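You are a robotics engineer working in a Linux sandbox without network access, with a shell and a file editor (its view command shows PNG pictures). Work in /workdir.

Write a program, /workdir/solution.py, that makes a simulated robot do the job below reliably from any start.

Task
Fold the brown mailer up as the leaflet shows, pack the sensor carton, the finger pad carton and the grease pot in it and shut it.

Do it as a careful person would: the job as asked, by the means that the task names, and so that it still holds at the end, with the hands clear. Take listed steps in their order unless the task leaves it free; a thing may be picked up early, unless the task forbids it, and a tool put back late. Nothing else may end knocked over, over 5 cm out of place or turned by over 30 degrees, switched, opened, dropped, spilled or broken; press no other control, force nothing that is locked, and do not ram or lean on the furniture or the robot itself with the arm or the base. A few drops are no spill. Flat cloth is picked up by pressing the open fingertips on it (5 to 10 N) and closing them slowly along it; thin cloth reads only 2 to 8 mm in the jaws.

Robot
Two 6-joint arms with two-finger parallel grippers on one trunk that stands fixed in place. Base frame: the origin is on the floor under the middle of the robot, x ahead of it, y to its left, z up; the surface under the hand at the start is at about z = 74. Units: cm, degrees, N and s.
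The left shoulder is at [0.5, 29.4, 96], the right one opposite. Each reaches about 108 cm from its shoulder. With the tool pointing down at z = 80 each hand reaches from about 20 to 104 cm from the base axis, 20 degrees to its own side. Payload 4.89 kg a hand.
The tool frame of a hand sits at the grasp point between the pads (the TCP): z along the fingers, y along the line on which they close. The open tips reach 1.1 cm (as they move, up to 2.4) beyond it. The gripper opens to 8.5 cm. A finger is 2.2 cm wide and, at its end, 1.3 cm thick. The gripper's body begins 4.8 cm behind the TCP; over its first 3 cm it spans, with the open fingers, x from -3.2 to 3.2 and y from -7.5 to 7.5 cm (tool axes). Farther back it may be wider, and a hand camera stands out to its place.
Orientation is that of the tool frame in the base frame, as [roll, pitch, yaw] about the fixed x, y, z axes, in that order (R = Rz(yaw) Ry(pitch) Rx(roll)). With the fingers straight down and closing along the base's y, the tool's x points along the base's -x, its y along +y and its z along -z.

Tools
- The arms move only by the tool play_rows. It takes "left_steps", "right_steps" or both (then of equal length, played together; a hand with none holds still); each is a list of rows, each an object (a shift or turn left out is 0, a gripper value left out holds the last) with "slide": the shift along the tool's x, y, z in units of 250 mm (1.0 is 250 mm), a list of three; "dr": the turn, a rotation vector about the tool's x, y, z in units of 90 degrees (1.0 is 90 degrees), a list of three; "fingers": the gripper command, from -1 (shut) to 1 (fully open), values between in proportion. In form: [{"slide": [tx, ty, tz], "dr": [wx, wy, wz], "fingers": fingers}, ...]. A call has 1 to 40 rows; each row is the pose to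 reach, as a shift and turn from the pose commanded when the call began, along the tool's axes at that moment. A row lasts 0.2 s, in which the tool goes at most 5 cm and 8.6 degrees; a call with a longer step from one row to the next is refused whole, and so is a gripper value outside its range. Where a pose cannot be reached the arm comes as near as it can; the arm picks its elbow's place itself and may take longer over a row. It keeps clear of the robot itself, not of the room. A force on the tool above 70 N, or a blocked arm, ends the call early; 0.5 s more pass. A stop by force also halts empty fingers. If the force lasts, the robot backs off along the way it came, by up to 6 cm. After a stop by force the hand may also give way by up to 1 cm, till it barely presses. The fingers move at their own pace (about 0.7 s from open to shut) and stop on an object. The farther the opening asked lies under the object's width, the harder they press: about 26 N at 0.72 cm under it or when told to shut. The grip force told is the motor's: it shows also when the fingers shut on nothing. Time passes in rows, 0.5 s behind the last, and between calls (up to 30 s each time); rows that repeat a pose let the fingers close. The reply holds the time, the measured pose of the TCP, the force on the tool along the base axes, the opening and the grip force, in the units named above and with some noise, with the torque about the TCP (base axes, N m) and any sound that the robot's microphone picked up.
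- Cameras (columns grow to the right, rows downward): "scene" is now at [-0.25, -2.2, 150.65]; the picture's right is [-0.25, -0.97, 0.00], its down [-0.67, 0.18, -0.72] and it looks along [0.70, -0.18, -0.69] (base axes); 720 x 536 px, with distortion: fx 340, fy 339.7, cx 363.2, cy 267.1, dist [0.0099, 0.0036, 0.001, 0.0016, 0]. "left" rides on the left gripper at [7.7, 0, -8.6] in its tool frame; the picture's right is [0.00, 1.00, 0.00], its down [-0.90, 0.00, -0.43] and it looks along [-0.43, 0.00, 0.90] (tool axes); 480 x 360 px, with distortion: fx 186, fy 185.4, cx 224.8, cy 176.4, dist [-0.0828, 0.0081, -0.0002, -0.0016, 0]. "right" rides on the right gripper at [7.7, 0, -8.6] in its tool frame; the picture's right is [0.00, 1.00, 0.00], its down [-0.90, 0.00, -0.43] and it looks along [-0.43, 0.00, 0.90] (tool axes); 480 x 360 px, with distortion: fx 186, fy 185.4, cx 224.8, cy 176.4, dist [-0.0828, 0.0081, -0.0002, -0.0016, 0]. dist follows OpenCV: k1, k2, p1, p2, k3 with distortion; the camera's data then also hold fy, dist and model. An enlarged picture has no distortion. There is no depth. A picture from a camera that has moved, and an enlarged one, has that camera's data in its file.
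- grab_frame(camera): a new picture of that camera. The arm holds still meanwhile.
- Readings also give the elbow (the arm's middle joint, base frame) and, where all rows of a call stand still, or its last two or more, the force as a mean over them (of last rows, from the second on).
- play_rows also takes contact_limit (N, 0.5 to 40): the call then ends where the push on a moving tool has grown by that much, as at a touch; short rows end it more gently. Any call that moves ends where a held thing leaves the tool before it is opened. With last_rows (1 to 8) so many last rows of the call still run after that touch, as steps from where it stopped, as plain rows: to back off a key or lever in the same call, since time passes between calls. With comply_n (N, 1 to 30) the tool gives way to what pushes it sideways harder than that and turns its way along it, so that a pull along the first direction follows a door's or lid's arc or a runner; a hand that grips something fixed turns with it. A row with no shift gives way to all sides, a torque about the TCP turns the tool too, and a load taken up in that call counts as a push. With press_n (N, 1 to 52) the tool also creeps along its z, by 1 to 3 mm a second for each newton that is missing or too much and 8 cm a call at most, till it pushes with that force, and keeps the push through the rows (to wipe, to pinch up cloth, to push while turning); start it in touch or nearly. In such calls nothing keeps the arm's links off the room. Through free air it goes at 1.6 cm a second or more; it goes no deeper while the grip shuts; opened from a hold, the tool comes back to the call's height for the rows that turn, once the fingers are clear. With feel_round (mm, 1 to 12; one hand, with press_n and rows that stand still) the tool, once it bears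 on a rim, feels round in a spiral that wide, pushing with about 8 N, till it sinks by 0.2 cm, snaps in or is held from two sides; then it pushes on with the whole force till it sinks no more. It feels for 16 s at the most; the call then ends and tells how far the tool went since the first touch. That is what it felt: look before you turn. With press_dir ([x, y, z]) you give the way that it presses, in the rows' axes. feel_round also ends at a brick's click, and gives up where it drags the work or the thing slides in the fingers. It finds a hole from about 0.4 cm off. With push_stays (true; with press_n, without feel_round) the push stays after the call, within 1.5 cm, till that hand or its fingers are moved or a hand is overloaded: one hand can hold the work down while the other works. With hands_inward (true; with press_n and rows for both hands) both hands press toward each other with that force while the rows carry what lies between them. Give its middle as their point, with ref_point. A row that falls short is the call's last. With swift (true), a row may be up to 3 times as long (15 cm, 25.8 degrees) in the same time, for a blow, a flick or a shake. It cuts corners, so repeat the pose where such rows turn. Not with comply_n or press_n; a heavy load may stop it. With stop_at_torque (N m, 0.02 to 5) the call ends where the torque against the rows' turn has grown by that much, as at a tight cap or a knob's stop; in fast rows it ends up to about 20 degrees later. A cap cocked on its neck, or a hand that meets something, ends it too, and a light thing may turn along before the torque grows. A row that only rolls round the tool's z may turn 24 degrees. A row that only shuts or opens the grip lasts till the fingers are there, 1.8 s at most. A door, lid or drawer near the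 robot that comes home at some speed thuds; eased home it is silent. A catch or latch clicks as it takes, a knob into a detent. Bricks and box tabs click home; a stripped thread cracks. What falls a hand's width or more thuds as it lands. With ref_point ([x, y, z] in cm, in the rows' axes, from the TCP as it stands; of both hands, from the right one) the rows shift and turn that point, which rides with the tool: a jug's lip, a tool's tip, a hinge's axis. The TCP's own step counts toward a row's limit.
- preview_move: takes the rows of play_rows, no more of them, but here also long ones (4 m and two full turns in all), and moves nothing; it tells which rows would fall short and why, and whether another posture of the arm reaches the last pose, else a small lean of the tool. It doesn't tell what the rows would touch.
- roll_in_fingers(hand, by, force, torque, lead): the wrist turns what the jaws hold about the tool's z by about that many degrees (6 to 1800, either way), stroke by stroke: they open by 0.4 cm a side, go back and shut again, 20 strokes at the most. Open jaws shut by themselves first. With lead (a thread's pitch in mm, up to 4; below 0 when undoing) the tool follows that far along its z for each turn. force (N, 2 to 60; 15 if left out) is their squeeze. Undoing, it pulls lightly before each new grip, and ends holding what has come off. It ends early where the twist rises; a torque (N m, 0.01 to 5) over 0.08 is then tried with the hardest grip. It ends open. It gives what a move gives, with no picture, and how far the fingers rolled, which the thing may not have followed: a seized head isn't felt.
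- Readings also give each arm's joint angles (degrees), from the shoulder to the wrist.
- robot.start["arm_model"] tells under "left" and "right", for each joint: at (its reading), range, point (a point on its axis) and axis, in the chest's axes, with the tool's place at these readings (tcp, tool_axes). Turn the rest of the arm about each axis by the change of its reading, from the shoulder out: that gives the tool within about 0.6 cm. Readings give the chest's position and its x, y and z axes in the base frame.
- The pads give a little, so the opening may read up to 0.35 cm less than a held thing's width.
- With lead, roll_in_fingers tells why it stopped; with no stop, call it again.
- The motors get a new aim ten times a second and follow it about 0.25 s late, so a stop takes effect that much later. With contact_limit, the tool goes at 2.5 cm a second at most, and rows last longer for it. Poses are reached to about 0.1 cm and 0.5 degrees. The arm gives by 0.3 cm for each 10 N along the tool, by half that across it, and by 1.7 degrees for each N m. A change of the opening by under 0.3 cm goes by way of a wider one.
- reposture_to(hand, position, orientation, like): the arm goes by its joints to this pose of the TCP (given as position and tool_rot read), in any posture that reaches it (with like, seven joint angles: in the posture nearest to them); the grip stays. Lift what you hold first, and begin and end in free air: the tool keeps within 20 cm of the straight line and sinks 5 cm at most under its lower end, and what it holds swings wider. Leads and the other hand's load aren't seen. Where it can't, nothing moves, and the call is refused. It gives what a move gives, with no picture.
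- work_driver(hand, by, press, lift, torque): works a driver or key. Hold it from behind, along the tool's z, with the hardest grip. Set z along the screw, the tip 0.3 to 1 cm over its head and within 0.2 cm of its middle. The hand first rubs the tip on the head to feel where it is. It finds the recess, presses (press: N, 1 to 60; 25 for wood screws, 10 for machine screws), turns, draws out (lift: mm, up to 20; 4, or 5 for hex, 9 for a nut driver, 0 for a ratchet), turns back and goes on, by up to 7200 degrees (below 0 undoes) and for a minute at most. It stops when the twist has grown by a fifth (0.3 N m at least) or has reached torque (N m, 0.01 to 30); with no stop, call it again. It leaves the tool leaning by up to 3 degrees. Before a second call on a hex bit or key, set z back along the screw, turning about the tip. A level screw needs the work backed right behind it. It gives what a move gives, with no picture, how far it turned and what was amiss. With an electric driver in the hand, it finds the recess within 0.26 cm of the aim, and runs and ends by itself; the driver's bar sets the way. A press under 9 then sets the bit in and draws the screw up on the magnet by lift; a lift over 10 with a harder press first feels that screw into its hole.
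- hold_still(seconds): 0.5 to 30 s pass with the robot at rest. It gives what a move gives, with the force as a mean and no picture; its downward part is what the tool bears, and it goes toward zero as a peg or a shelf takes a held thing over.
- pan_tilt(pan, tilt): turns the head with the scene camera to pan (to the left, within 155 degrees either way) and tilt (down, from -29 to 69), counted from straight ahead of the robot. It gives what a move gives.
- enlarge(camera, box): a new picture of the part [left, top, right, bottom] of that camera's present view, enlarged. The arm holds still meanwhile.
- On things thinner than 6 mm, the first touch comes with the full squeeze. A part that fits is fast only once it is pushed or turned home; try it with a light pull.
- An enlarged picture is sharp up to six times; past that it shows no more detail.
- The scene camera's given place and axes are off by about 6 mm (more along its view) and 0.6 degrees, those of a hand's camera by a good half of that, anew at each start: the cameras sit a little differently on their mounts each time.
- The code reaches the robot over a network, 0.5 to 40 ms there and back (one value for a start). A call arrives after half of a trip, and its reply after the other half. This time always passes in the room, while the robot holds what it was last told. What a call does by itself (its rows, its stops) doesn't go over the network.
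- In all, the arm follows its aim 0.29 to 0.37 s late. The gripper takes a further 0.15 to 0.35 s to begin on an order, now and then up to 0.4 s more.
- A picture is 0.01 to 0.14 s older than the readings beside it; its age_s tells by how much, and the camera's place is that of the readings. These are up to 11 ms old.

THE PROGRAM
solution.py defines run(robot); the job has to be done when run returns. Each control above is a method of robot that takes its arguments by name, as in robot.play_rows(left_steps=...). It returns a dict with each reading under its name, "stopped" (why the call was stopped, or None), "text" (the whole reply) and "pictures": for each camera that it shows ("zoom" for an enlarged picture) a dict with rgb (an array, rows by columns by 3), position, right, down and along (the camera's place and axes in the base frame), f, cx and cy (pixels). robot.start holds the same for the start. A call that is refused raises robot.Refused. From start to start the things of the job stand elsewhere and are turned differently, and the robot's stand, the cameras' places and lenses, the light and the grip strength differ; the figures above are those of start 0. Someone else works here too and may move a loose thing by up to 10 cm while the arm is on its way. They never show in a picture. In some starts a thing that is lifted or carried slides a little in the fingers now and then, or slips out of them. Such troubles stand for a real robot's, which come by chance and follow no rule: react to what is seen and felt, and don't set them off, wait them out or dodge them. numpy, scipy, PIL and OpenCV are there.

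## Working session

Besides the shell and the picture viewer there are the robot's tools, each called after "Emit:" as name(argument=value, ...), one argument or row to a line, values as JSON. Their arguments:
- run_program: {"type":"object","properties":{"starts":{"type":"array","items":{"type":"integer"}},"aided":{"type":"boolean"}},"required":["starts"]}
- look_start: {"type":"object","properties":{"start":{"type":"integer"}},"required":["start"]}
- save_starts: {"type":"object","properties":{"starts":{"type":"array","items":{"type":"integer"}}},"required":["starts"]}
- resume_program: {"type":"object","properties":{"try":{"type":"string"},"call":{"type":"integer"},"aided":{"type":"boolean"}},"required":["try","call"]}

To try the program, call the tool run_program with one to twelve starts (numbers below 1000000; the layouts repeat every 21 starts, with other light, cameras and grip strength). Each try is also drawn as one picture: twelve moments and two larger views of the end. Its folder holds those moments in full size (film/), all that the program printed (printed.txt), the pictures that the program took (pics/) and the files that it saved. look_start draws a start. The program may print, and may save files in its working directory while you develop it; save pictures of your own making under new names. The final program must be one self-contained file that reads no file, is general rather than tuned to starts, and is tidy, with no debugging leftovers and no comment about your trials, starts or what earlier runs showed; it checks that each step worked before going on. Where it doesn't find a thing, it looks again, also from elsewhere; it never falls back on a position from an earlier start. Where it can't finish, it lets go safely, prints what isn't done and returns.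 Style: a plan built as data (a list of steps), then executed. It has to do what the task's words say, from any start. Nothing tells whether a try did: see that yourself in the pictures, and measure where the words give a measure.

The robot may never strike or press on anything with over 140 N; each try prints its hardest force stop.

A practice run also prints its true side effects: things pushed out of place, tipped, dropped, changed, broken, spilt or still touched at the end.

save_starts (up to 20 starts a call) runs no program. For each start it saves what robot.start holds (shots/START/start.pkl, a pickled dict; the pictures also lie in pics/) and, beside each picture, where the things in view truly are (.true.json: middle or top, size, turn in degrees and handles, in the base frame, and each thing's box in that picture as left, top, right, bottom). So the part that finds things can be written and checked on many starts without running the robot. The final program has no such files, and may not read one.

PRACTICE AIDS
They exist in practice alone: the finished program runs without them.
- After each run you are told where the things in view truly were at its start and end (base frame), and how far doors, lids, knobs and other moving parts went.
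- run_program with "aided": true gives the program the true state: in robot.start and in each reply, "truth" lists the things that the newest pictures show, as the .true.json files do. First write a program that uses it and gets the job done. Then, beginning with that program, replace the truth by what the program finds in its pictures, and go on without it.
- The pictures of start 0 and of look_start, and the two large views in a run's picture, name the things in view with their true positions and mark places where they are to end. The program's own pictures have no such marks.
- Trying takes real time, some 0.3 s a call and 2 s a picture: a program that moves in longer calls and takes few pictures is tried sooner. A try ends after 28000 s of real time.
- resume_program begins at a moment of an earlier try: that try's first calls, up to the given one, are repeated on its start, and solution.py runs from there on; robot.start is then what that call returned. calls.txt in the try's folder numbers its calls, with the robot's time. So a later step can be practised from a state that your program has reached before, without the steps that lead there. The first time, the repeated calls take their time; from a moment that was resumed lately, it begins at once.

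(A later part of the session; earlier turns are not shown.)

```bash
        self.move(side, [pinch(*angles) for angles in ((15, 72), (30, 82), (45, 90), (60, 96), (75, 101), (86, 104))], .8, hold=2)
        rig.wait(5)
        show(self, 'up')  #D
        self.move(side, [pinch(outer, 106) for outer in (72, 58, 44)], .8, hold=1)
        touched = None
        for along in np.arange(5.4, 3.7, -.2):
            self.move(side, [pinch(44, 106, along)], .5, hold=2)
            push, at = self.force(side) @ spoke(out, 44), self.frame.local(rig.pose(side).p) @ spoke(out, 44)
            if touched is None and push > 4:
                touched = at
            if push > 35 or touched is not None and touched - at > .6:
                break
        rig.wait(4)
        show(self, f'compressed {along:.1f}')  #D
        self.move(side, [pinch(47, 106, 5.2), pinch(47, 106, 5.2, 3)], .5, hold=3)
        self.move(side, [pinch(47, 106, 5.2, 3, 7)], 2., hold=1)
        show(self, 'off')  #D
        self.move(side, [astride_wall(side, 3.4, 45, 4.5, 9).raised(11), astride_wall(side, 3.4, 45, 4.5, 9)], 2.5, hold=1)
        self.move(side, [astride_wall(side, 3.4, 45, 4.5)], .8, hold=2)
        show(self, 'V')  #D
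        rig.clicks = 0
        for stage in ((3.2, 30, 4.3), (3., 15, 4.), (2.4, 0, 3.3), (2.1, 0, 2.2), (2., 0, 1.2)):
            self.move(side, [astride_wall(side, *stage)], .6, 5., hold=1)
            show(self, f'astride {stage[2]}')  #D
        self.move(side, [tip_at([side * 8.94, 1, 1.9], upright, .3)], .6, hold=3)
        self.move(side, [tip_at([side * 8.94, 1, 1.5], upright, .3)], .15, hold=2)
        show(self, f'down clicks {rig.clicks}')  #D
        self.move(side, [tip_at([side * 8.94, 1, 1.7], upright, 3.)], .6, hold=4)
        self.move(side, [tip_at([side * 8.94, 1, 9], upright, 3.)], 2.)
        self.stand_back()
        self.folds.update({f'{NAMES[side]} wall top': 90, f'{NAMES[side]} inner wall': 90})
        self.expect({f'{NAMES[side]} outer wall': 90})

    # Packing

    def pack(self, item, u, lane=None):
        """Puts an item on the mailer's floor at u, then spreads the fingers beside it to clear a lane for the next."""
        rig = self.rig
        for _ in range(2 * TRIES):
            side = self.pick(item, upright=True)
            if side is None:
                self.park(item, distance_to(footprint(self.frame, self.folds)) < 4)
                continue
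            start = rig.aims[side]
            rise = start.p[2] - self.frame.z + CARD + .05
            end, before = (self.frame.place(Pose(np.array([u, v, rise]), attitude(FRONT), 0.)) for v in (.4, -10))
            corner = math.copysign(22, self.frame.local(start.p)[0] or 1)
            way = self.clear_way(side, start, before, 6.6, [self.frame.place(Pose(np.array([corner, -8, rise]), attitude(FRONT), 0.))])
            if way is None:
                self.carry(side, item, [start])
                raise Trouble(f'there is no way to carry the {item.name}')
            self.table.items[item] = Frame(*self.frame.point([u, .4, 0]), self.frame.yaw)
            self.carry(side, item, way[:-1] + [before.shifted(UP * 6.6), end.shifted(UP * 6.6), end])
            self.travel({side: tip_at([0, 1, 14], attitude(FRONT), 8.5)}, 11)
            if not self.sight(item, NAMES[side], self.frame, 12):
                self.look_for(item)
            there = self.frame.local(self.table.items[item].origin)
            show(self, f'packed {np.round(there, 1)}')  #D
            if abs(there[0] - u) < 1.5 and abs(there[1] - .4) < 1.3:
                break
        else:
            raise Trouble(f'the {item.name} does not stay in the mailer')
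        if lane:
            entry, low, high = lane
            self.move(side, [tip_at([entry, there[1], 9], attitude(FRONT))], hold=4)
            self.move(side, [tip_at([entry, there[1], 3.2], attitude(FRONT))], 2.5, hold=1)
            if rig.move(side, [self.frame.place(tip_at([entry, there[1], .45], attitude(FRONT)))], .5, contact_limit=4.):
                note('LANE BLOCKED')  #D
            spread = [tip_at([entry + ((low + high) / 2 - entry) * part, there[1], .45], attitude(FRONT),
                             (high - low - 2.6) * part) for part in np.linspace(0, 1, 7)]
            self.move(side, spread, hold=4)
            show(self, 'spread')  #D
            narrow = spread[-1]._replace(opening=spread[-1].opening - 1).shifted(UP * .3)
            self.move(side, [narrow], hold=2)
            self.move(side, [narrow.raised(9), tip_at([0, 1, 14], attitude(FRONT), 8.5)], 3., hold=2)
            self.sight(item, NAMES[side], self.frame, 9)
        self.stand_back(14)
        self.find_mailer()

    # Shutting

    def hold_rim(self):
        self.hold_down(-self.near, rim_holder(-self.near), 9, 22.)

    def hand_over(self, side):
        """This hand takes the upright lid from the other one."""
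        self.move(side, [on_lid(side, 3.).backed(8).shifted([side * 6, 0, 0]), on_lid(side, 3.).backed(7.5), on_lid(side, 3.)], 2., hold=1)
        self.move(side, [on_lid(side)], hold=4)
        self.move(-side, [on_lid(-side, 3.)], hold=3)
        self.move(-side, [on_lid(-side, 3.).backed(7.5), on_lid(-side).backed(8).shifted([-side * 10, 0, 0])], 2.)
        show(self, 'handed')  #D

    def bend_wing(self, side):
        first = behind_wing(side, 0)
        self.rig.move(side, [self.rig.aims[side].raised(self.frame.z + 10)], 3.)
        self.move(side, [first.shifted([side * du, dv, dz]) for du, dv, dz in ((5, -3, 2), (3.5, 1, 0), (0, 1, 0))], 3., hold=1)
        self.move(side, [behind_wing(side, angle) for angle in [*range(0, 136, 15), 152]], .8, hold=1)
        self.rig.wait(8)
        show(self, 'wing over')  #D
        self.move(side, [behind_wing(side, angle) for angle in (135, 115, 95, 75)]
                  + [behind_wing(side, 75).shifted([side * 6, -2, 2])], 1.5, hold=1)

    def fold_lid_flaps(self):
        """Holds the lid upright with one hand while the other bends a wing, then bends the tuck flap."""
        side = self.near
        self.find_mailer(['lid', 'tuck flap'])
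        lid, tuck = self.folds['back wall'] + self.folds['lid'], self.folds['tuck flap']
        self.hold_rim()
        self.travel({side: on_tuck(side, lid, tuck, 7., 6.5)}, 20)
        self.move(side, [on_tuck(side, lid, tuck, 7.)], 1.5, hold=1)
        self.move(side, [on_tuck(side, lid, tuck, opening) for opening in (5, 3, 1.5, 0)], hold=3)
        show(self, 'pinched')  #D
        self.move(side, [on_tuck(side, lid + (90 - lid) * k / 6, tuck * (1 - k / 6)) for k in range(1, 7)], 1.5, hold=1)
        self.move(side, [on_tuck(side, 90, 0, .9)], hold=2)
        self.move(side, [on_lid(side, .9)], .8, 5., hold=1)
        self.move(side, [on_lid(side)], hold=3)
        show(self, 'on lid')  #D
        self.let_go()
        for each in (-side, side):
            self.bend_wing(each)
            self.hand_over(each)
        self.hold_rim()
        self.move(side, [on_lid(side, .9)], hold=2)
        self.move(side, [on_tuck(side, 90, 0, .9, 1.8)], .8, 5., hold=1)
        self.move(side, [on_tuck(side, 90, 0, 0., 1.8)], hold=3)
        self.move(side, [on_tuck(side, 90 - 5 * k, 12 * k, 0., 1.8) for k in range(1, 11)], 1.5, hold=1)
        self.rig.wait(6)
        show(self, 'tuck over')  #D
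        self.move(side, [on_tuck(side, 40 + 6 * k, 120 - 10 * k, 0., 1.8) for k in range(1, 6)], 1.5, hold=1)
        self.move(side, [on_tuck(side, 70, 70, 4., 1.8)], hold=3)
        self.move(side, [on_tuck(side, 70, 70, 4., 8.)], 1.5, hold=1)
        self.travel({side: aside(side)}, 22)
        self.folds.update({'left lid wing': 90, 'right lid wing': 90})
        self.expect({'lid': -22, 'tuck flap': 64})

    def shut_lid(self):
        """Swings the lid down, squeezes the tuck flap so that it passes inside the front wall, and presses the lid home."""
        side, lid = self.near, self.folds['back wall'] + self.folds['lid']
        self.travel({side: behind_lid(side, lid, 1.2, -5, 8.4).shifted([0, 1.5, 0])}, 22)
        self.move(side, [behind_lid(side, angle, np.interp(angle, [60, 110], [1.2, 3.]), -5, 8.4)
                         for angle in np.linspace(lid, 110, 7)], 1.5, hold=1)
        self.move(side, [behind_lid(side, 125, 3., -12, 8.4), behind_lid(side, 143, 3., -20, 8.4)], 1., hold=1)
        show(self, '143')  #D
        self.move(side, [behind_lid(side, 143, 3., -20, opening) for opening in (7.5, 6.5, 5.7, 5.2)], hold=3)
        for lid, tuck, down in ((143, 64, 3.2), (143, 80, 2.9), (143, 98, 2.6), (144, 116, 2.3), (152, 116, 2.2), (160, 114, 1.9)):
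            self.move(side, [across_corner(side, lid, tuck, 3., down)], .4, 4., hold=2)
            show(self, f'vee {lid} {tuck}')  #D
        self.move(side, [behind_lid(side, 163, 3., 20, 4.5)], .4, 4., hold=2)
        for lid, lean in ((168, 5), (175, -8), (180, -10)):
            self.move(side, [behind_lid(side, lid, 2.5, lean, 4.5)], .5, 5., hold=2)
            show(self, f'down {lid}')  #D
        self.rig.wait(8)
        self.rig.let_go(side)
        self.stand_back(12)
        self.folds['tuck flap'] = 90
        self.expect({'lid': 90})

    def withdraw(self):
        """Opens the fingers where they hold something, and takes both hands up and away."""
        rig = self.rig
        for side in NAMES:
            rig.sync(side)
            if rig.reading[f'{NAMES[side]}_finger_force'] > 3 and rig.pose(side).opening > .1:
                rig.move(side, [rig.aims[side]._replace(opening=min(rig.pose(side).opening + 1.5, 8.5))], hold=4)
            if rig.aims[side].tip[2] < TABLE_HEIGHT + 18:
                rig.move(side, [rig.aims[side].backed(5)], 1.)
        self.go_home(*NAMES)

EOF
cat > g_run.py <<'EOF'

# ---------------------------------------------------------------------------------------------------------- the plan

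NEAR_END, FAR_END = 1, -1
Step = namedtuple('Step', 'name action arguments', defaults=[()])
PLAN = [
    Step('find the mailer and the items', Job.survey),
    Step('slide the blank to where both hands reach it', Job.arrange),
    Step('check the cameras against the blank', Job.calibrate),
    Step('raise the back wall', Job.raise_back_wall),
    Step('raise the front wall', Job.raise_front_wall),
    Step('fold the near ears in', Job.fold_ears, (NEAR_END,)),
    Step('fold the far ears in', Job.fold_ears, (FAR_END,)),
    Step('roll the far side wall in', Job.roll_side_wall, (FAR_END,)),
    Step('roll the near side wall in', Job.roll_side_wall, (NEAR_END,)),
    Step('pack the sensor carton', Job.pack, (SENSOR, 2.5, (-1.4, -6.2, 3.55))),
    Step('pack the finger pad carton', Job.pack, (FINGER_PADS, -2.7, (1.2, -3.95, 3.55))),
    Step('pack the grease pot', Job.pack, (POT, -.2)),
    Step("fold the lid's wings and tuck flap", Job.fold_lid_flaps),
    Step('shut the lid', Job.shut_lid),
]


def run(robot):
    job = Job(robot)
    for index, step in enumerate(PLAN):
        if skip(job, index, step): continue  #D
        try:
            step.action(job, *step.arguments)
        except Trouble as trouble:
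            failed(job, trouble)  #D
            print(f'Could not {step.name}: {trouble}.')
            print('Not done:', '; '.join(each.name for each in PLAN[index:]))
            break
    else:
        print('The mailer is folded, packed and shut.')
    try:
        job.withdraw()
    except Trouble as trouble:
        print(f'The hands could not go all the way back: {trouble}.')
    ended(job)  #D
EOF
cat > x_debug.py <<'EOF'


import pickle, traceback, time, os
LOG = open('log.txt', 'w')
TRUTH = {}; SEEN = set(); NCALL = [0]; JOB = [None]; STEP = ['']
def note(*a):
    print(*[x if not isinstance(x, Frame) else f'({x.x:.1f} {x.y:.1f} {x.yaw:.1f})' for x in a], file=LOG, flush=True)
def take_truth(r):
    if r.get('truth') is not None and r.get('truth') != []:
        SEEN.clear()
        for t in r['truth']:
            n = t['name'].replace('brown mailer ', ''); TRUTH[n] = t; SEEN.add(n)
def noted(rig, tool, r):
    NCALL[0] += 1; take_truth(r)
    if r.get('stopped') and 'push on' not in r['stopped'] and 'grown' not in r['stopped']: note('   stop:', r['stopped'][:110])
    extra = [l for l in r['text'].split('\n') if 'heard' in l or 'short' in l]
    if extra: note('   !!', ' | '.join(extra)[:160])
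def true_frame():
    m = TRUTH.get('brown mailer')
    if not m: return None
    A = [[0, 0]]; B = [m['centre'][:2]]
    for k, uv in {'left outer wall': (-9.08, 0), 'right outer wall': (9.08, 0), 'front wall': (0, -5.1), 'back wall': (0, 5.1)}.items():
        if k in SEEN: A.append(uv); B.append(TRUTH[k]['pivot'][:2])
    A = np.array(A) @ [1, 1j]; B = np.array(B) @ [1, 1j]
    w = np.sum((B - B.mean()) * np.conj(A - A.mean())) + 70 * np.exp(1j * math.radians(m['yaw'])); w /= abs(w); c = B.mean() - w * A.mean()
    return Frame(c.real, c.imag, 74., math.degrees(np.angle(w)))
LAST = {}
def show(job, tag):
    rig = job.rig; out = [f"#{NCALL[0]} {rig.reading['t']:.0f}s {tag}"]; F = job.frame
    for s in NAMES:
        f = job.force(s)
        if np.linalg.norm(f - LAST.get(s, 0)) > 2.5: out.append(f"{NAMES[s][0]}F[{f[0]:.0f} {f[1]:.0f} {f[2]:.0f}]"); LAST[s] = f
    for k, t in sorted(TRUTH.items()):
        if 'now' in t and k in SEEN and abs(t['now'] - LAST.get(k, 0)) >= 2.5:
            LAST[k] = t['now']; out.append(''.join(w[0] for w in k.split()).upper() + f"={t['now']:.0f}")
    T = true_frame()
    if T:
        e = [*F.local(T.origin)[:2], wrap(T.yaw - F.yaw)]
        if tag.startswith(('found', 'calib', 'survey')) or np.abs((np.array(e) - LAST.get('e', 0)) / [1, 1, 5]).max() > .18:
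            out.append(f'e[{e[0]:.2f} {e[1]:.2f} {e[2]:.1f}]'); LAST['e'] = np.array(e)
        for it in ITEMS:
            if it.name in SEEN:
                t = TRUTH[it.name]; q = T.local(t['centre'])
                if abs(q[0]) < 11 and abs(q[1]) < 8 and np.linalg.norm(q - LAST.get(it, 99)) > .3:
                    LAST[it] = q; out.append(f"{it.name[0]}({q[0]:.1f} {q[1]:.1f} {q[2]:.1f} {wrap(t['yaw'] - T.yaw, 180):.0f})")
    note(*out)
def sighted(job, item, camera, fit, frame):
    t = TRUTH.get(item.name); e = ''
    if t and frame: e = f"e[{frame.x - t['centre'][0]:.2f} {frame.y - t['centre'][1]:.2f} {0 if item.round else wrap(frame.yaw - t['yaw'], 180):.0f}]"
    note(f'#{NCALL[0]} sight {item.name[0]} {camera} {fit:.2f}', frame, e)
def seen(rig, camera, picture, balls):
    job = JOB[0]
    pickle.dump(dict(camera=camera, picture={k: v for k, v in picture.items() if k != 'rgb'}, png=cv2.imencode('.png', np.asarray(picture['rgb']))[1], balls=balls, mount=rig.mounts[camera],
                     truth=dict(TRUTH), true=true_frame() and tuple(true_frame()), step=STEP[0], frame=job.frame and tuple(job.frame), folds=dict(job.folds)), open(f'view_{NCALL[0]:03d}_{camera}.pkl', 'wb'))
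def unsafe(rig, paths):
    poses = dict(rig.aims); g = 99
    for k in range(max(map(len, paths.values()))):
        poses.update({side: path[k] for side, path in paths.items() if k < len(path)}); g = min(g, gap(*(arm_balls(s, p) for s, p in poses.items())))
    note('UNSAFE gap', round(g, 1), [(s, round(min(posture(s, p).spare for p in v), 1), round(max(abs(posture(s, p).roll) for p in v))) for s, v in paths.items()])
def failed(job, trouble):
    note('TROUBLE', trouble, [f'{f.name}:{f.lineno}' for f in traceback.extract_tb(trouble.__traceback__)][1:])
    if job.frame: show(job, 'failed')
def ended(job):
    if job.frame: show(job, 'end')
def skip(job, index, step):
    if JOB[0] is None:
        JOB[0] = job; take_truth(job.rig.robot.start)
        if RESUME:
            st = pickle.loads(RESUME); NCALL[0] = st['ncall']; LAST['from'] = st['index']
            job.frame, job.goal, job.near, job.folds = Frame(*st['frame']), Frame(*st['goal']), st['near'], st['folds']
            job.table = Table(np.unpackbits(st['top'])[:GRID[..., 0].size].reshape(GRID.shape[:2]) > 0, {ITEMS[i]: Frame(*f) for i, f in st['items0']})
            job.table.items = {ITEMS[i]: Frame(*f) for i, f in st['items']}
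            job.rig.mounts = st['mounts']; job.rig.lenses = {c: dict(l, rgb=np.zeros(l['rgb'], np.uint8)) for c, l in st['lenses'].items()}
            job.rig.lens_poses = {s: Pose(*p) for s, p in st['lens_poses'].items()}; job.rig.aims = {s: Pose(*p) for s, p in st['aims'].items()}
    if index < LAST.get('from', 0) or index > UNTIL: return True
    STEP[0] = step.name; note(f'== {index} {step.name} at call {NCALL[0]}')
    if job.table:
        LAST.setdefault('items0', [(ITEMS.index(i), tuple(f)) for i, f in job.table.items.items()])
        pickle.dump(dict(ncall=NCALL[0], index=index, frame=tuple(job.frame), goal=tuple(job.goal), near=job.near, folds=job.folds, top=np.packbits(job.table.bare), items0=LAST['items0'],
                         items=[(ITEMS.index(i), tuple(f)) for i, f in job.table.items.items()], mounts=job.rig.mounts, lenses={c: dict(l, rgb=np.shape(l['rgb'])) for c, l in job.rig.lenses.items()},
                         lens_poses={s: tuple(p) for s, p in job.rig.lens_poses.items()}, aims={s: tuple(p) for s, p in job.rig.aims.items()}), open(f'state_{index}.pkl', 'wb'))
    return False
EOF
cat > ../build <<'EOF'
#!/usr/bin/env python3
"""build [final] [until=N] [resume=RUN:STEP]"""
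import sys,glob,re,py_compile,pickle
a=dict((x.split('=')+[''])[:2] for x in sys.argv[1:])
t=''.join(open(f).read() for f in sorted(glob.glob('/workdir/src/[a-g]_*.py')))
if 'final' in a:
    t=''.join(l for l in t.splitlines(True) if not l.rstrip().endswith('#D'))
    t=re.sub(r'\n{4,}','\n\n\n',t)
else:
    st=None
    if 'resume' in a:
        run,k=a['resume'].split(':'); d=glob.glob(f'/workdir/runs/{run}_*')[0]; st=open(f'{d}/state_{k}.pkl','rb').read(); print('try',d.split('/')[-1],'call',pickle.loads(st)['ncall'])
    t+=open('/workdir/src/x_debug.py').read()+f"RESUME = {st!r}\nUNTIL = {a.get('until',99)}\n"
open('/workdir/solution.py','w').write(t); py_compile.compile('/workdir/solution.py',doraise=True); print(len(t.splitlines()),'lines')
EOF
chmod +x ../build; cd ..; ./build until=2; python3 -c "import pyflakes" 2>&1 | tail -1; grep -h stopped runs/031_start10/log.txt | head -3 | cut -c1-250; head -3 runs/032_start10/calls.txt; head -5 runs/028_start10/calls.txt
```

```text
1649 lines
ModuleNotFoundError: No module named 'pyflakes'
#104 562s down 175 l:[-9.78 -3.35 5.10] F[-1.8 -1.7 29.6] r:[1.11 -5.32 6.11] F[-0.4 -2.0 2.1] stopped in row 5 (right hand): the held  BW=92? FW=87 LBE=91 LFE=91 LIW=83 LLW=91 LOW=90 LWT=96 L=90 RBE=89? RFE=89 RIW=91? RLW=88? ROW=90? RWT=89 TF=-31 M
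1 2.5 s play_rows
2 5.5 s play_rows
3 7.7 s play_rows
1 2.5 s play_rows
2 5.5 s play_rows
3 7.7 s play_rows
4 9.9 s play_rows
5 13.5 s play_rows
```

```bash
cd /workdir; ls; wc -l src/*; cat build; cat src/g_run.py; cat src/x_debug.py
```

```text
__pycache__
bev.py
build
dev
dt
geo0.py
lg
m0.png
m1.png
mk
mont.py
ot
pics
rect.py
rect_raw.png
runs
shots
show_true.py
solution.py
src
start0
v.png
v2.png
  256 src/a_geom.py
  111 src/b_poses.py
  276 src/c_eyes.py
  171 src/d_rig.py
  137 src/e_plans.py
  573 src/f_job.py
   41 src/g_run.py
   11 src/t1.py
   16 src/t2.py
    9 src/t3.py
   17 src/t4.py
   23 src/t_common.py
   82 src/x_debug.py
 1723 total
#!/usr/bin/env python3
"""build [final] [until=N] [resume=RUN:STEP]"""
import sys,glob,re,py_compile,pickle
a=dict((x.split('=')+[''])[:2] for x in sys.argv[1:])
t=''.join(open(f).read() for f in sorted(glob.glob('/workdir/src/[a-g]_*.py')))
if 'final' in a:
    t=''.join(l for l in t.splitlines(True) if not l.rstrip().endswith('#D'))
    t=re.sub(r'\n{4,}','\n\n\n',t)
else:
    st=None
    if 'resume' in a:
        run,k=a['resume'].split(':'); d=glob.glob(f'/workdir/runs/{run}_*')[0]; st=open(f'{d}/state_{k}.pkl','rb').read(); print('try',d.split('/')[-1],'call',pickle.loads(st)['ncall'])
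    t+=open('/workdir/src/x_debug.py').read()+f"RESUME = {st!r}\nUNTIL = {a.get('until',99)}\n"
open('/workdir/solution.py','w').write(t); py_compile.compile('/workdir/solution.py',doraise=True); print(len(t.splitlines()),'lines')

# ---------------------------------------------------------------------------------------------------------- the plan

NEAR_END, FAR_END = 1, -1
Step = namedtuple('Step', 'name action arguments', defaults=[()])
PLAN = [
    Step('find the mailer and the items', Job.survey),
    Step('slide the blank to where both hands reach it', Job.arrange),
    Step('check the cameras against the blank', Job.calibrate),
    Step('raise the back wall', Job.raise_back_wall),
    Step('raise the front wall', Job.raise_front_wall),
    Step('fold the near ears in', Job.fold_ears, (NEAR_END,)),
    Step('fold the far ears in', Job.fold_ears, (FAR_END,)),
    Step('roll the far side wall in', Job.roll_side_wall, (FAR_END,)),
    Step('roll the near side wall in', Job.roll_side_wall, (NEAR_END,)),
    Step('pack the sensor carton', Job.pack, (SENSOR, 2.5, (-1.4, -6.2, 3.55))),
    Step('pack the finger pad carton', Job.pack, (FINGER_PADS, -2.7, (1.2, -3.95, 3.55))),
    Step('pack the grease pot', Job.pack, (POT, -.2)),
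    Step("fold the lid's wings and tuck flap", Job.fold_lid_flaps),
    Step('shut the lid', Job.shut_lid),
]


def run(robot):
    job = Job(robot)
    for index, step in enumerate(PLAN):
        if skip(job, index, step): continue  #D
        try:
            step.action(job, *step.arguments)
        except Trouble as trouble:
            failed(job, trouble)  #D
            print(f'Could not {step.name}: {trouble}.')
            print('Not done:', '; '.join(each.name for each in PLAN[index:]))
            break
    else:
        print('The mailer is folded, packed and shut.')
    try:
        job.withdraw()
    except Trouble as trouble:
        print(f'The hands could not go all the way back: {trouble}.')
    ended(job)  #D


import pickle, traceback, time, os
LOG = open('log.txt', 'w')
TRUTH = {}; SEEN = set(); NCALL = [0]; JOB = [None]; STEP = ['']
def note(*a):
    print(*[x if not isinstance(x, Frame) else f'({x.x:.1f} {x.y:.1f} {x.yaw:.1f})' for x in a], file=LOG, flush=True)
def take_truth(r):
    if r.get('truth') is not None and r.get('truth') != []:
        SEEN.clear()
        for t in r['truth']:
            n = t['name'].replace('brown mailer ', ''); TRUTH[n] = t; SEEN.add(n)
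def noted(rig, tool, r):
    NCALL[0] += 1; take_truth(r)
    if r.get('stopped') and 'push on' not in r['stopped'] and 'grown' not in r['stopped']: note('   stop:', r['stopped'][:110])
    extra = [l for l in r['text'].split('\n') if 'heard' in l or 'short' in l]
    if extra: note('   !!', ' | '.join(extra)[:160])
def true_frame():
    m = TRUTH.get('brown mailer')
    if not m: return None
    A = [[0, 0]]; B = [m['centre'][:2]]
    for k, uv in {'left outer wall': (-9.08, 0), 'right outer wall': (9.08, 0), 'front wall': (0, -5.1), 'back wall': (0, 5.1)}.items():
        if k in SEEN: A.append(uv); B.append(TRUTH[k]['pivot'][:2])
    A = np.array(A) @ [1, 1j]; B = np.array(B) @ [1, 1j]
    w = np.sum((B - B.mean()) * np.conj(A - A.mean())) + 70 * np.exp(1j * math.radians(m['yaw'])); w /= abs(w); c = B.mean() - w * A.mean()
    return Frame(c.real, c.imag, 74., math.degrees(np.angle(w)))
LAST = {}
def show(job, tag):
    rig = job.rig; out = [f"#{NCALL[0]} {rig.reading['t']:.0f}s {tag}"]; F = job.frame
    for s in NAMES:
        f = job.force(s)
        if np.linalg.norm(f - LAST.get(s, 0)) > 2.5: out.append(f"{NAMES[s][0]}F[{f[0]:.0f} {f[1]:.0f} {f[2]:.0f}]"); LAST[s] = f
    for k, t in sorted(TRUTH.items()):
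        if 'now' in t and k in SEEN and abs(t['now'] - LAST.get(k, 0)) >= 2.5:
            LAST[k] = t['now']; out.append(''.join(w[0] for w in k.split()).upper() + f"={t['now']:.0f}")
    T = true_frame()
    if T:
        e = [*F.local(T.origin)[:2], wrap(T.yaw - F.yaw)]
        if tag.startswith(('found', 'calib', 'survey')) or np.abs((np.array(e) - LAST.get('e', 0)) / [1, 1, 5]).max() > .18:
            out.append(f'e[{e[0]:.2f} {e[1]:.2f} {e[2]:.1f}]'); LAST['e'] = np.array(e)
        for it in ITEMS:
            if it.name in SEEN:
                t = TRUTH[it.name]; q = T.local(t['centre'])
                if abs(q[0]) < 11 and abs(q[1]) < 8 and np.linalg.norm(q - LAST.get(it, 99)) > .3:
                    LAST[it] = q; out.append(f"{it.name[0]}({q[0]:.1f} {q[1]:.1f} {q[2]:.1f} {wrap(t['yaw'] - T.yaw, 180):.0f})")
    note(*out)
def sighted(job, item, camera, fit, frame):
    t = TRUTH.get(item.name); e = ''
    if t and frame: e = f"e[{frame.x - t['centre'][0]:.2f} {frame.y - t['centre'][1]:.2f} {0 if item.round else wrap(frame.yaw - t['yaw'], 180):.0f}]"
    note(f'#{NCALL[0]} sight {item.name[0]} {camera} {fit:.2f}', frame, e)
def seen(rig, camera, picture, balls):
    job = JOB[0]
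    pickle.dump(dict(camera=camera, picture={k: v for k, v in picture.items() if k != 'rgb'}, png=cv2.imencode('.png', np.asarray(picture['rgb']))[1], balls=balls, mount=rig.mounts[camera],
                     truth=dict(TRUTH), true=true_frame() and tuple(true_frame()), step=STEP[0], frame=job.frame and tuple(job.frame), folds=dict(job.folds)), open(f'view_{NCALL[0]:03d}_{camera}.pkl', 'wb'))
def unsafe(rig, paths):
    poses = dict(rig.aims); g = 99
    for k in range(max(map(len, paths.values()))):
        poses.update({side: path[k] for side, path in paths.items() if k < len(path)}); g = min(g, gap(*(arm_balls(s, p) for s, p in poses.items())))
    note('UNSAFE gap', round(g, 1), [(s, round(min(posture(s, p).spare for p in v), 1), round(max(abs(posture(s, p).roll) for p in v))) for s, v in paths.items()])
def failed(job, trouble):
    note('TROUBLE', trouble, [f'{f.name}:{f.lineno}' for f in traceback.extract_tb(trouble.__traceback__)][1:])
    if job.frame: show(job, 'failed')
def ended(job):
    if job.frame: show(job, 'end')
def skip(job, index, step):
    if JOB[0] is None:
        JOB[0] = job; take_truth(job.rig.robot.start)
        if RESUME:
            st = pickle.loads(RESUME); NCALL[0] = st['ncall']; LAST['from'] = st['index']
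            job.frame, job.goal, job.near, job.folds = Frame(*st['frame']), Frame(*st['goal']), st['near'], st['folds']
            job.table = Table(np.unpackbits(st['top'])[:GRID[..., 0].size].reshape(GRID.shape[:2]) > 0, {ITEMS[i]: Frame(*f) for i, f in st['items0']})
            job.table.items = {ITEMS[i]: Frame(*f) for i, f in st['items']}
            job.rig.mounts = st['mounts']; job.rig.lenses = {c: dict(l, rgb=np.zeros(l['rgb'], np.uint8)) for c, l in st['lenses'].items()}
            job.rig.lens_poses = {s: Pose(*p) for s, p in st['lens_poses'].items()}; job.rig.aims = {s: Pose(*p) for s, p in st['aims'].items()}
    if index < LAST.get('from', 0) or index > UNTIL: return True
    STEP[0] = step.name; note(f'== {index} {step.name} at call {NCALL[0]}')
    if job.table:
        LAST.setdefault('items0', [(ITEMS.index(i), tuple(f)) for i, f in job.table.items.items()])
        pickle.dump(dict(ncall=NCALL[0], index=index, frame=tuple(job.frame), goal=tuple(job.goal), near=job.near, folds=job.folds, top=np.packbits(job.table.bare), items0=LAST['items0'],
                         items=[(ITEMS.index(i), tuple(f)) for i, f in job.table.items.items()], mounts=job.rig.mounts, lenses={c: dict(l, rgb=np.shape(l['rgb'])) for c, l in job.rig.lenses.items()},
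                         lens_poses={s: tuple(p) for s, p in job.rig.lens_poses.items()}, aims={s: tuple(p) for s, p in job.rig.aims.items()}), open(f'state_{index}.pkl', 'wb'))
    return False
```

```bash
cd /workdir; cat src/a_geom.py src/b_poses.py
```

```text
"""Folds the brown mailer, packs the two cartons and the grease pot in it and shuts it.

Lengths are in cm, angles in degrees and forces in N. The mailer's frame has its origin on the table under the middle
of the mailer's floor, u along the long walls and v toward the lid. A side is 1 (right) or -1 (left); it names a hand
and, once the mailer faces the robot, the end of the mailer that this hand works on.
"""
import itertools
import math
from collections import namedtuple

import cv2
import numpy as np
from scipy import ndimage
from scipy.spatial.transform import Rotation


class Trouble(Exception):
    """A move or a step did not do what it should."""


# ---------------------------------------------------------------------------------------------------------- geometry

UP = np.array([0., 0., 1.])
FRONT = (0, -1)
NAMES = {1: 'right', -1: 'left'}
TABLE_HEIGHT = 74.


def sin(deg):
    return np.sin(np.radians(deg))


def cos(deg):
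    return np.cos(np.radians(deg))


def heading(vector):
    return math.degrees(math.atan2(vector[1], vector[0]))


def wrap(deg, period=360):
    return (deg + period / 2) % period - period / 2


def unit(vector):
    return np.asarray(vector, float) / np.linalg.norm(vector)


def turn(axis, deg):
    """The rotation matrix about an axis."""
    return cv2.Rodrigues(unit(axis) * math.radians(deg))[0]


def rotation_between(a, b):
    """The rotation vector, along the axes a, that turns them into the axes b."""
    return Rotation.from_matrix(a.T @ b).as_rotvec(degrees=True)


class Frame(namedtuple('Frame', 'x y z yaw')):
    """An upright frame, given in the robot's base frame."""

    @property
    def origin(self):
        return np.array(self[:3])

    @property
    def axes(self):
        return turn(UP, self.yaw)

    def point(self, local):
        return self.origin + np.asarray(local) @ self.axes.T

    def local(self, point):
        return (np.asarray(point) - self.origin) @ self.axes

    def place(self, pose):
        return Pose(self.point(pose.p), self.axes @ pose.R, pose.opening)


def tip_length(opening):
    """How far the finger ends reach beyond the grasp point."""
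    return math.sqrt(5.715 ** 2 - (opening / 2 - .6) ** 2) - 3.283


class Pose(namedtuple('Pose', 'p R opening')):
    """A hand's grasp point, its tool axes and the opening of its fingers."""

    @property
    def tip(self):
        return self.p + self.R[:, 2] * tip_length(self.opening)

    def shifted(self, shift):
        return self._replace(p=self.p + shift)

    def raised(self, height):
        return self.shifted(UP * max(0., height - self.tip[2]))

    def backed(self, distance):
        return self.shifted(-self.R[:, 2] * distance)

    def toward(self, other, part):
        rotation = Rotation.from_rotvec(rotation_between(self.R, other.R) * part, degrees=True).as_matrix()
        return Pose(self.p + (other.p - self.p) * part, self.R @ rotation, other.opening)


def attitude(camera, lean=0., toward=None):
    """Tool axes with the fingers down and the camera on a given side; the wrist then leans toward a direction."""
    x = unit([*camera[:2], 0])
    upright = np.column_stack([x, np.cross(x, UP), -UP])
    return turn(np.cross(UP, x if toward is None else [*toward[:2], 0]), lean) @ upright


def tip_at(point, R, opening=0., offset=(0, 0)):
    """The pose whose finger ends, or a spot beside their middle, are at a point."""
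    return Pose(np.asarray(point, float) - R @ [*offset, tip_length(opening)], R, opening)


# ------------------------------------------------------------------------------------------------- the things' shapes

CARD = .15
Panel = namedtuple('Panel', 'parent crease axis outline')


def cut_blank():
    """The mailer's panels, each with a point and the axis of its crease and its outline on the flat blank."""
    def whole(half):
        return half + [(-u, v) for u, v in half[::-1]]

    ear = [(8.85, 5.3), (13.15, 5.3), (13.55, 5.75), (13.55, 8.5), (11.05, 10.), (8.85, 10.15)]
    wing = [(8.27, 10.6), (9.5, 11.), (10.5, 11.85), (11.9, 13.6), (12.7, 15.), (12.7, 18.45), (8.27, 20.)]
    panels = {
        'floor': Panel(None, None, None, whole([(9.08, -5.1), (9.08, 5.1)])),
        'front wall': Panel('floor', (0, -5.1), (-1, 0), whole([(8.85, -5.1), (8.85, -10.3), (1.1, -10.3), (.6, -9.4)])),
        'back wall': Panel('floor', (0, 5.1), (1, 0), whole([(8.85, 5.1), (8.85, 10.28)])),
        'lid': Panel('back wall', (0, 10.28), (1, 0), whole([(8.27, 10.28), (8.27, 20.25)])),
        'tuck flap': Panel('lid', (0, 20.25), (1, 0),
                           whole([(7.9, 20.25), (7.9, 22.9), (7.6, 24.), (6.8, 24.8), (5.7, 25.1)])),
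    }
    for side, end in NAMES.items():
        for name, parent, outline in (
                ('front ear', 'front wall', [(u, -v) for u, v in ear]),
                ('back ear', 'back wall', ear),
                ('lid wing', 'lid', wing),
                ('outer wall', 'floor', [(9.08, -5.22), (14.28, -5.22), (14.28, 5.22), (9.08, 5.22)]),
                ('wall top', f'{end} outer wall', [(14.28, -4.95), (14.76, -4.95), (14.76, 4.95), (14.28, 4.95)]),
                ('inner wall', f'{end} wall top', [(14.76, -4.95), (19.85, -4.63), (19.85, 4.63), (14.76, 4.95)])):
            mirrored = [(side * u, v) for u, v in outline]
            panels[f'{end} {name}'] = Panel(parent, mirrored[0], (0, -side), mirrored)
    return panels


def dotted(corners, spacing=.5):
    """Points all round a polygon."""
    corners = np.asarray(corners, float)
    return np.vstack([np.linspace(a, b, 1 + int(np.linalg.norm(b - a) / spacing), endpoint=False)
                      for a, b in zip(corners, np.roll(corners, -1, 0))])


PANELS = cut_blank()
OUTLINES = {name: dotted([(u, v, CARD / 2) for u, v in panel.outline]) for name, panel in PANELS.items()}
BLANK = np.vstack(list(OUTLINES.values()))[::4]


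def mailer_faces(folds):
    """The outlines of the mailer's panels in its own frame, for the angles of its creases."""
    placed = {'floor': (np.eye(3), np.zeros(3))}
    for name, panel in PANELS.items():
        if panel.parent:
            R, shift = placed[panel.parent]
            crease, fold = np.array([*panel.crease, CARD / 2]), turn([*panel.axis, 0], folds.get(name, 0.))
            placed[name] = (R @ fold, R @ (crease - fold @ crease) + shift)
    return [OUTLINES[name] @ R.T + shift for name, (R, shift) in placed.items()]


class Item(namedtuple('Item', 'name colour width length height round')):
    """A thing to pack; its frame lies under its middle, with the first axis across its width."""

    def faces(self):
        if self.round:
            plan = [(cos(a), sin(a)) for a in range(0, 360, 20)]
        else:
            plan = [(1, 1), (-1, 1), (-1, -1), (1, -1)]
        foot = np.array([(x * self.width / 2, y * self.length / 2, 0.) for x, y in plan])
        top = foot + UP * self.height
        walls = zip(foot, np.roll(foot, 1, 0), np.roll(top, 1, 0), top)
        return [dotted(face, .3) for face in (top, *walls)]


SENSOR = Item('sensor carton', 'blue', 4., 6., 2.2, False)
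FINGER_PADS = Item('finger pad carton', 'yellow', 3.6, 5.4, 2., False)
POT = Item('grease pot', 'red', 4., 4., 2.4, True)
ITEMS = (SENSOR, FINGER_PADS, POT)


# ------------------------------------------------------------------------------------------------- the robot's shape

Posture = namedtuple('Posture', 'spare roll links')


def arm_base(side):
    return np.array([6., -42. * side, 96.])


def posture(side, pose):
    """An arm at a pose: its reach to spare, its wrist's roll, and its links as (one end, other end, radius)."""
    base, along = arm_base(side), pose.R[:, 2]
    wrist = pose.p - 24.2 * along
    out = wrist - base
    pan = heading(out) - side * math.degrees(math.asin(min(1., 13.4 / math.hypot(*out[:2]))))
    ahead, left = np.array([cos(pan), sin(pan), 0.]), np.array([-sin(pan), cos(pan), 0.])
    outward, last = -side * left, unit(np.cross(along, left))
    bend = wrist - 10 * last
    forearm = bend + 12.7 * outward
    x, z = (forearm - base) @ ahead, forearm[2] - base[2]
    span = math.hypot(x, z)
    lift = math.atan2(z, x) + math.acos(np.clip((42.5 ** 2 + span ** 2 - 39.2 ** 2) / (85 * span), -1, 1))
    elbow = base + 42.5 * (ahead * math.cos(lift) + UP * math.sin(lift)) - .7 * outward
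    roll = math.degrees(math.atan2(np.cross(last, pose.R[:, 0]) @ along, -last @ pose.R[:, 0]))
    links = [(base - 13.8 * outward, elbow - 13.1 * outward, 5.8), (elbow - 13.1 * outward, elbow, 5.8),
             (elbow, forearm, 4.4), (forearm + 2 * outward, bend, 4.4), (bend - 2.5 * last, wrist, 4.4),
             (wrist - 2.5 * along, pose.p - 11 * along, 4.3)]
    return Posture(81.7 - span, roll, links)


def hand_balls(pose):
    """Balls (x, y, z, radius) that fill a gripper and its camera."""
    tip, half = tip_length(pose.opening), pose.opening / 2
    balls = [(0, 0, -8.5, 3.9), (0, 0, -5.5, 2.2), (7.7, 0, -9.3, 2.4), (5, 0, -11, 1.6), (-4.2, 0, -7.8, 2),
             (-4.2, 0, -10, 2)]
    for s in (1, -1):
        balls += [(7.7, s, -9.3, 2.2), (0, s * (half + .5), tip - 1, 1.2), (0, s * (half + .6), tip - 2.8, 1.3),
                  (0, s * (half + 1.6), tip - 5, 1.7), (0, s * 5.9, -3, 1.7), (0, s * 5.9, -5.3, 1.7),
                  (0, s * 5.6, -7.3, 1.7), (0, s * (half / 2 + 1), -4, 2)]
    balls = np.array(balls, float)
    return np.column_stack([pose.p + balls[:, :3] @ pose.R.T, balls[:, 3]])


def arm_balls(side, pose):
    """Balls that fill a whole arm."""
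    chains = [np.linspace([*a, radius], [*b, radius], 2 + int(np.linalg.norm(b - a) / 3.5))
              for a, b, radius in posture(side, pose).links]
    return np.vstack([*chains, hand_balls(pose)])


def gap(balls, others):
    distances = np.linalg.norm(balls[:, None, :3] - others[None, :, :3], axis=2)
    return (distances - balls[:, None, 3] - others[None, :, 3]).min()


def reachable(side, poses, spare=1.):
    """Whether an arm can pass through the poses without its wrist meeting a stop."""
    postures = [posture(side, pose) for pose in poses]
    rolls = np.array([each.roll for each in postures])
    return (min(each.spare for each in postures) >= spare and abs(rolls).max() <= 175 - 3 * min(spare, 2)
            and (abs(np.diff(rolls)) < 120).all())


# --------------------------------------------------------------------------------- hand poses, in the mailer's frame

BACK_WALL_AT_REST = 88.


def spoke(out, deg):
    """The direction that is turned up by an angle from a level one."""
    return np.array([out[0] * cos(deg), out[1] * cos(deg), sin(deg)])


def pushing(point, normal, R):
    """Closed fingers that touch the plane through a point from the side of its normal."""
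    slant, half = (unit(normal) @ R)[:2], np.array([1.1, 1.3])
    corner = -half * np.clip(slant * 4, -1, 1)
    return tip_at(point + unit(normal) * (half @ abs(slant) + corner @ slant), R, 0., corner)


def standing(u, v, R):
    """Closed fingers with their lowest corner on the card."""
    return tip_at([u, v, CARD + 1.1 * abs(R[2, 0]) + 1.3 * abs(R[2, 1])], R)


def aside(side):
    return tip_at([side * 19, -8, 14], attitude(FRONT))


def flap_holder(side, camera=1, lean=15., out=12.8):
    """Open fingertips on a side wall that still lies flat."""
    return tip_at([side * out, 0, CARD + 1.1 * sin(lean)], attitude([side * camera, 0], lean), 7.)


def rim_holder(side):
    """Closed fingers on the front end of a finished side wall."""
    return tip_at([side * 8.7, -3.6, 5.45], attitude([side, 0], 14), 0., (-1.1, 0))


def ridge(u, wall, lid):
    """A point of the tuck flap's crease, for the angles of back wall and lid to the table."""
    return np.array([u, 5.1, CARD / 2]) + 5.18 * spoke((0, 1), wall) + 9.97 * spoke((0, 1), lid)


def over_ridge(side, u, wall, lid, deep, lean=0., opening=0.):
    """Fingers astride the tuck flap's crease, their ends deep beyond it (or short of it, below 0)."""
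    R = attitude([side, 0], lean, (0, 1))
    return tip_at(ridge(side * u, wall, lid) + R[:, 2] * deep, R, opening)


def on_tuck(side, lid, tuck, opening=0., short=1.4):
    return over_ridge(side, 3., BACK_WALL_AT_REST, lid, -short, 90. - lid - tuck, opening)


def on_lid(side, opening=0.):
    return tip_at(ridge(side * 3., BACK_WALL_AT_REST, 90) - UP, attitude([side, 0], 20), opening)


def behind_ear(side, end, angle):
    """The finger behind an ear of the front (end -1) or back (end 1) wall, for the ear's angle."""
    along = np.array([side * cos(angle), -end * sin(angle), 0])
    normal = np.array([side * sin(angle), end * cos(angle), 0])
    if end < 0:
        swing = np.interp(angle, [-10, 20, 120], [-20, 10, 85])
        camera = [-side * cos(swing), -sin(swing)]
        R = attitude(camera, np.interp(angle, [60, 130], [18, 8]), normal)
    else:
        swing = np.interp(angle, [20, 120], [10, 85])
        camera = [side * cos(swing), -sin(swing)]
        R = attitude(camera, np.interp(angle, [0, 60, 120], [42, 30, 14]), np.add(camera, [side * .6, 0]))
    hinge = np.array([side * 8.85, end * 5.1, np.interp(angle, [130, 155], [2.3, 1.1])])
    return pushing(hinge + along * np.interp(angle, [40, 90], [3.3, 2.6]) + normal * CARD / 2, normal, R)


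def ear_sweep(side, end):
    """The finger's way round an ear's edge and on, till the ear is bent well past square."""
    sweep = [behind_ear(side, end, angle) for angle in [*range(10, 161, 10), 165]]
    if end < 0:
        return [behind_ear(side, end, angle) for angle in range(-60, 10, 10)] + sweep
    return [sweep[0].shifted([side * du, dv, 0]) for du, dv in ((3.5, 5.7), (-1.1, 5.3), (-.2, 2.5))] + sweep


def outer_pad(side, point, lean, opening):
    """Fingers that lean outward, with the lower edge of the outer pad at a point."""
    return tip_at(point + spoke((-side, 0), lean) * opening / 2, attitude(FRONT, lean, [side, 0]), opening)


def astride_wall(side, height, lean, opening, out=0.):
    """Open fingers over a side wall, the outer one against it."""
    return outer_pad(side, np.array([side * (9.37 + out), 1., height]), lean, opening)


def behind_wing(side, angle):
    along, normal = np.array([side * cos(angle), -sin(angle), 0]), np.array([side * sin(angle), cos(angle), 0])
    hinge = ridge(side * 8.27, BACK_WALL_AT_REST, 90) * (1, 1, 0) + UP * 11.6
    return pushing(hinge + along * 3.4 + normal * CARD / 2, normal, attitude(FRONT, 60, [side, 0]))


def behind_lid(side, lid, down, lean, opening):
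    """Open fingers, the far one with its end on the outside of the lid, some way down from the tuck flap."""
    point = (ridge(side, BACK_WALL_AT_REST, lid) - down * spoke((0, 1), max(lid, 90 + lean))
             + CARD / 2 * spoke((0, 1), lid - 90))
    return tip_at(point - spoke((0, 1), lean) * opening / 2, attitude([side, 0], lean, FRONT), opening)


def across_corner(side, lid, tuck, down_lid, down_tuck):
    """One finger's end on the outside of the lid and the other's on the outside of the tuck flap."""
    corner = ridge(side, BACK_WALL_AT_REST, lid)
    far = corner - down_lid * spoke((0, 1), lid) + CARD / 2 * spoke((0, 1), lid - 90)
    near = corner + down_tuck * spoke((0, 1), lid + tuck) + CARD / 2 * spoke((0, 1), lid + tuck - 90)
    R = attitude([side, 0], heading((far - near)[1:]), FRONT)
    return tip_at((far + near) / 2, R, float(np.linalg.norm(far - near)))
```

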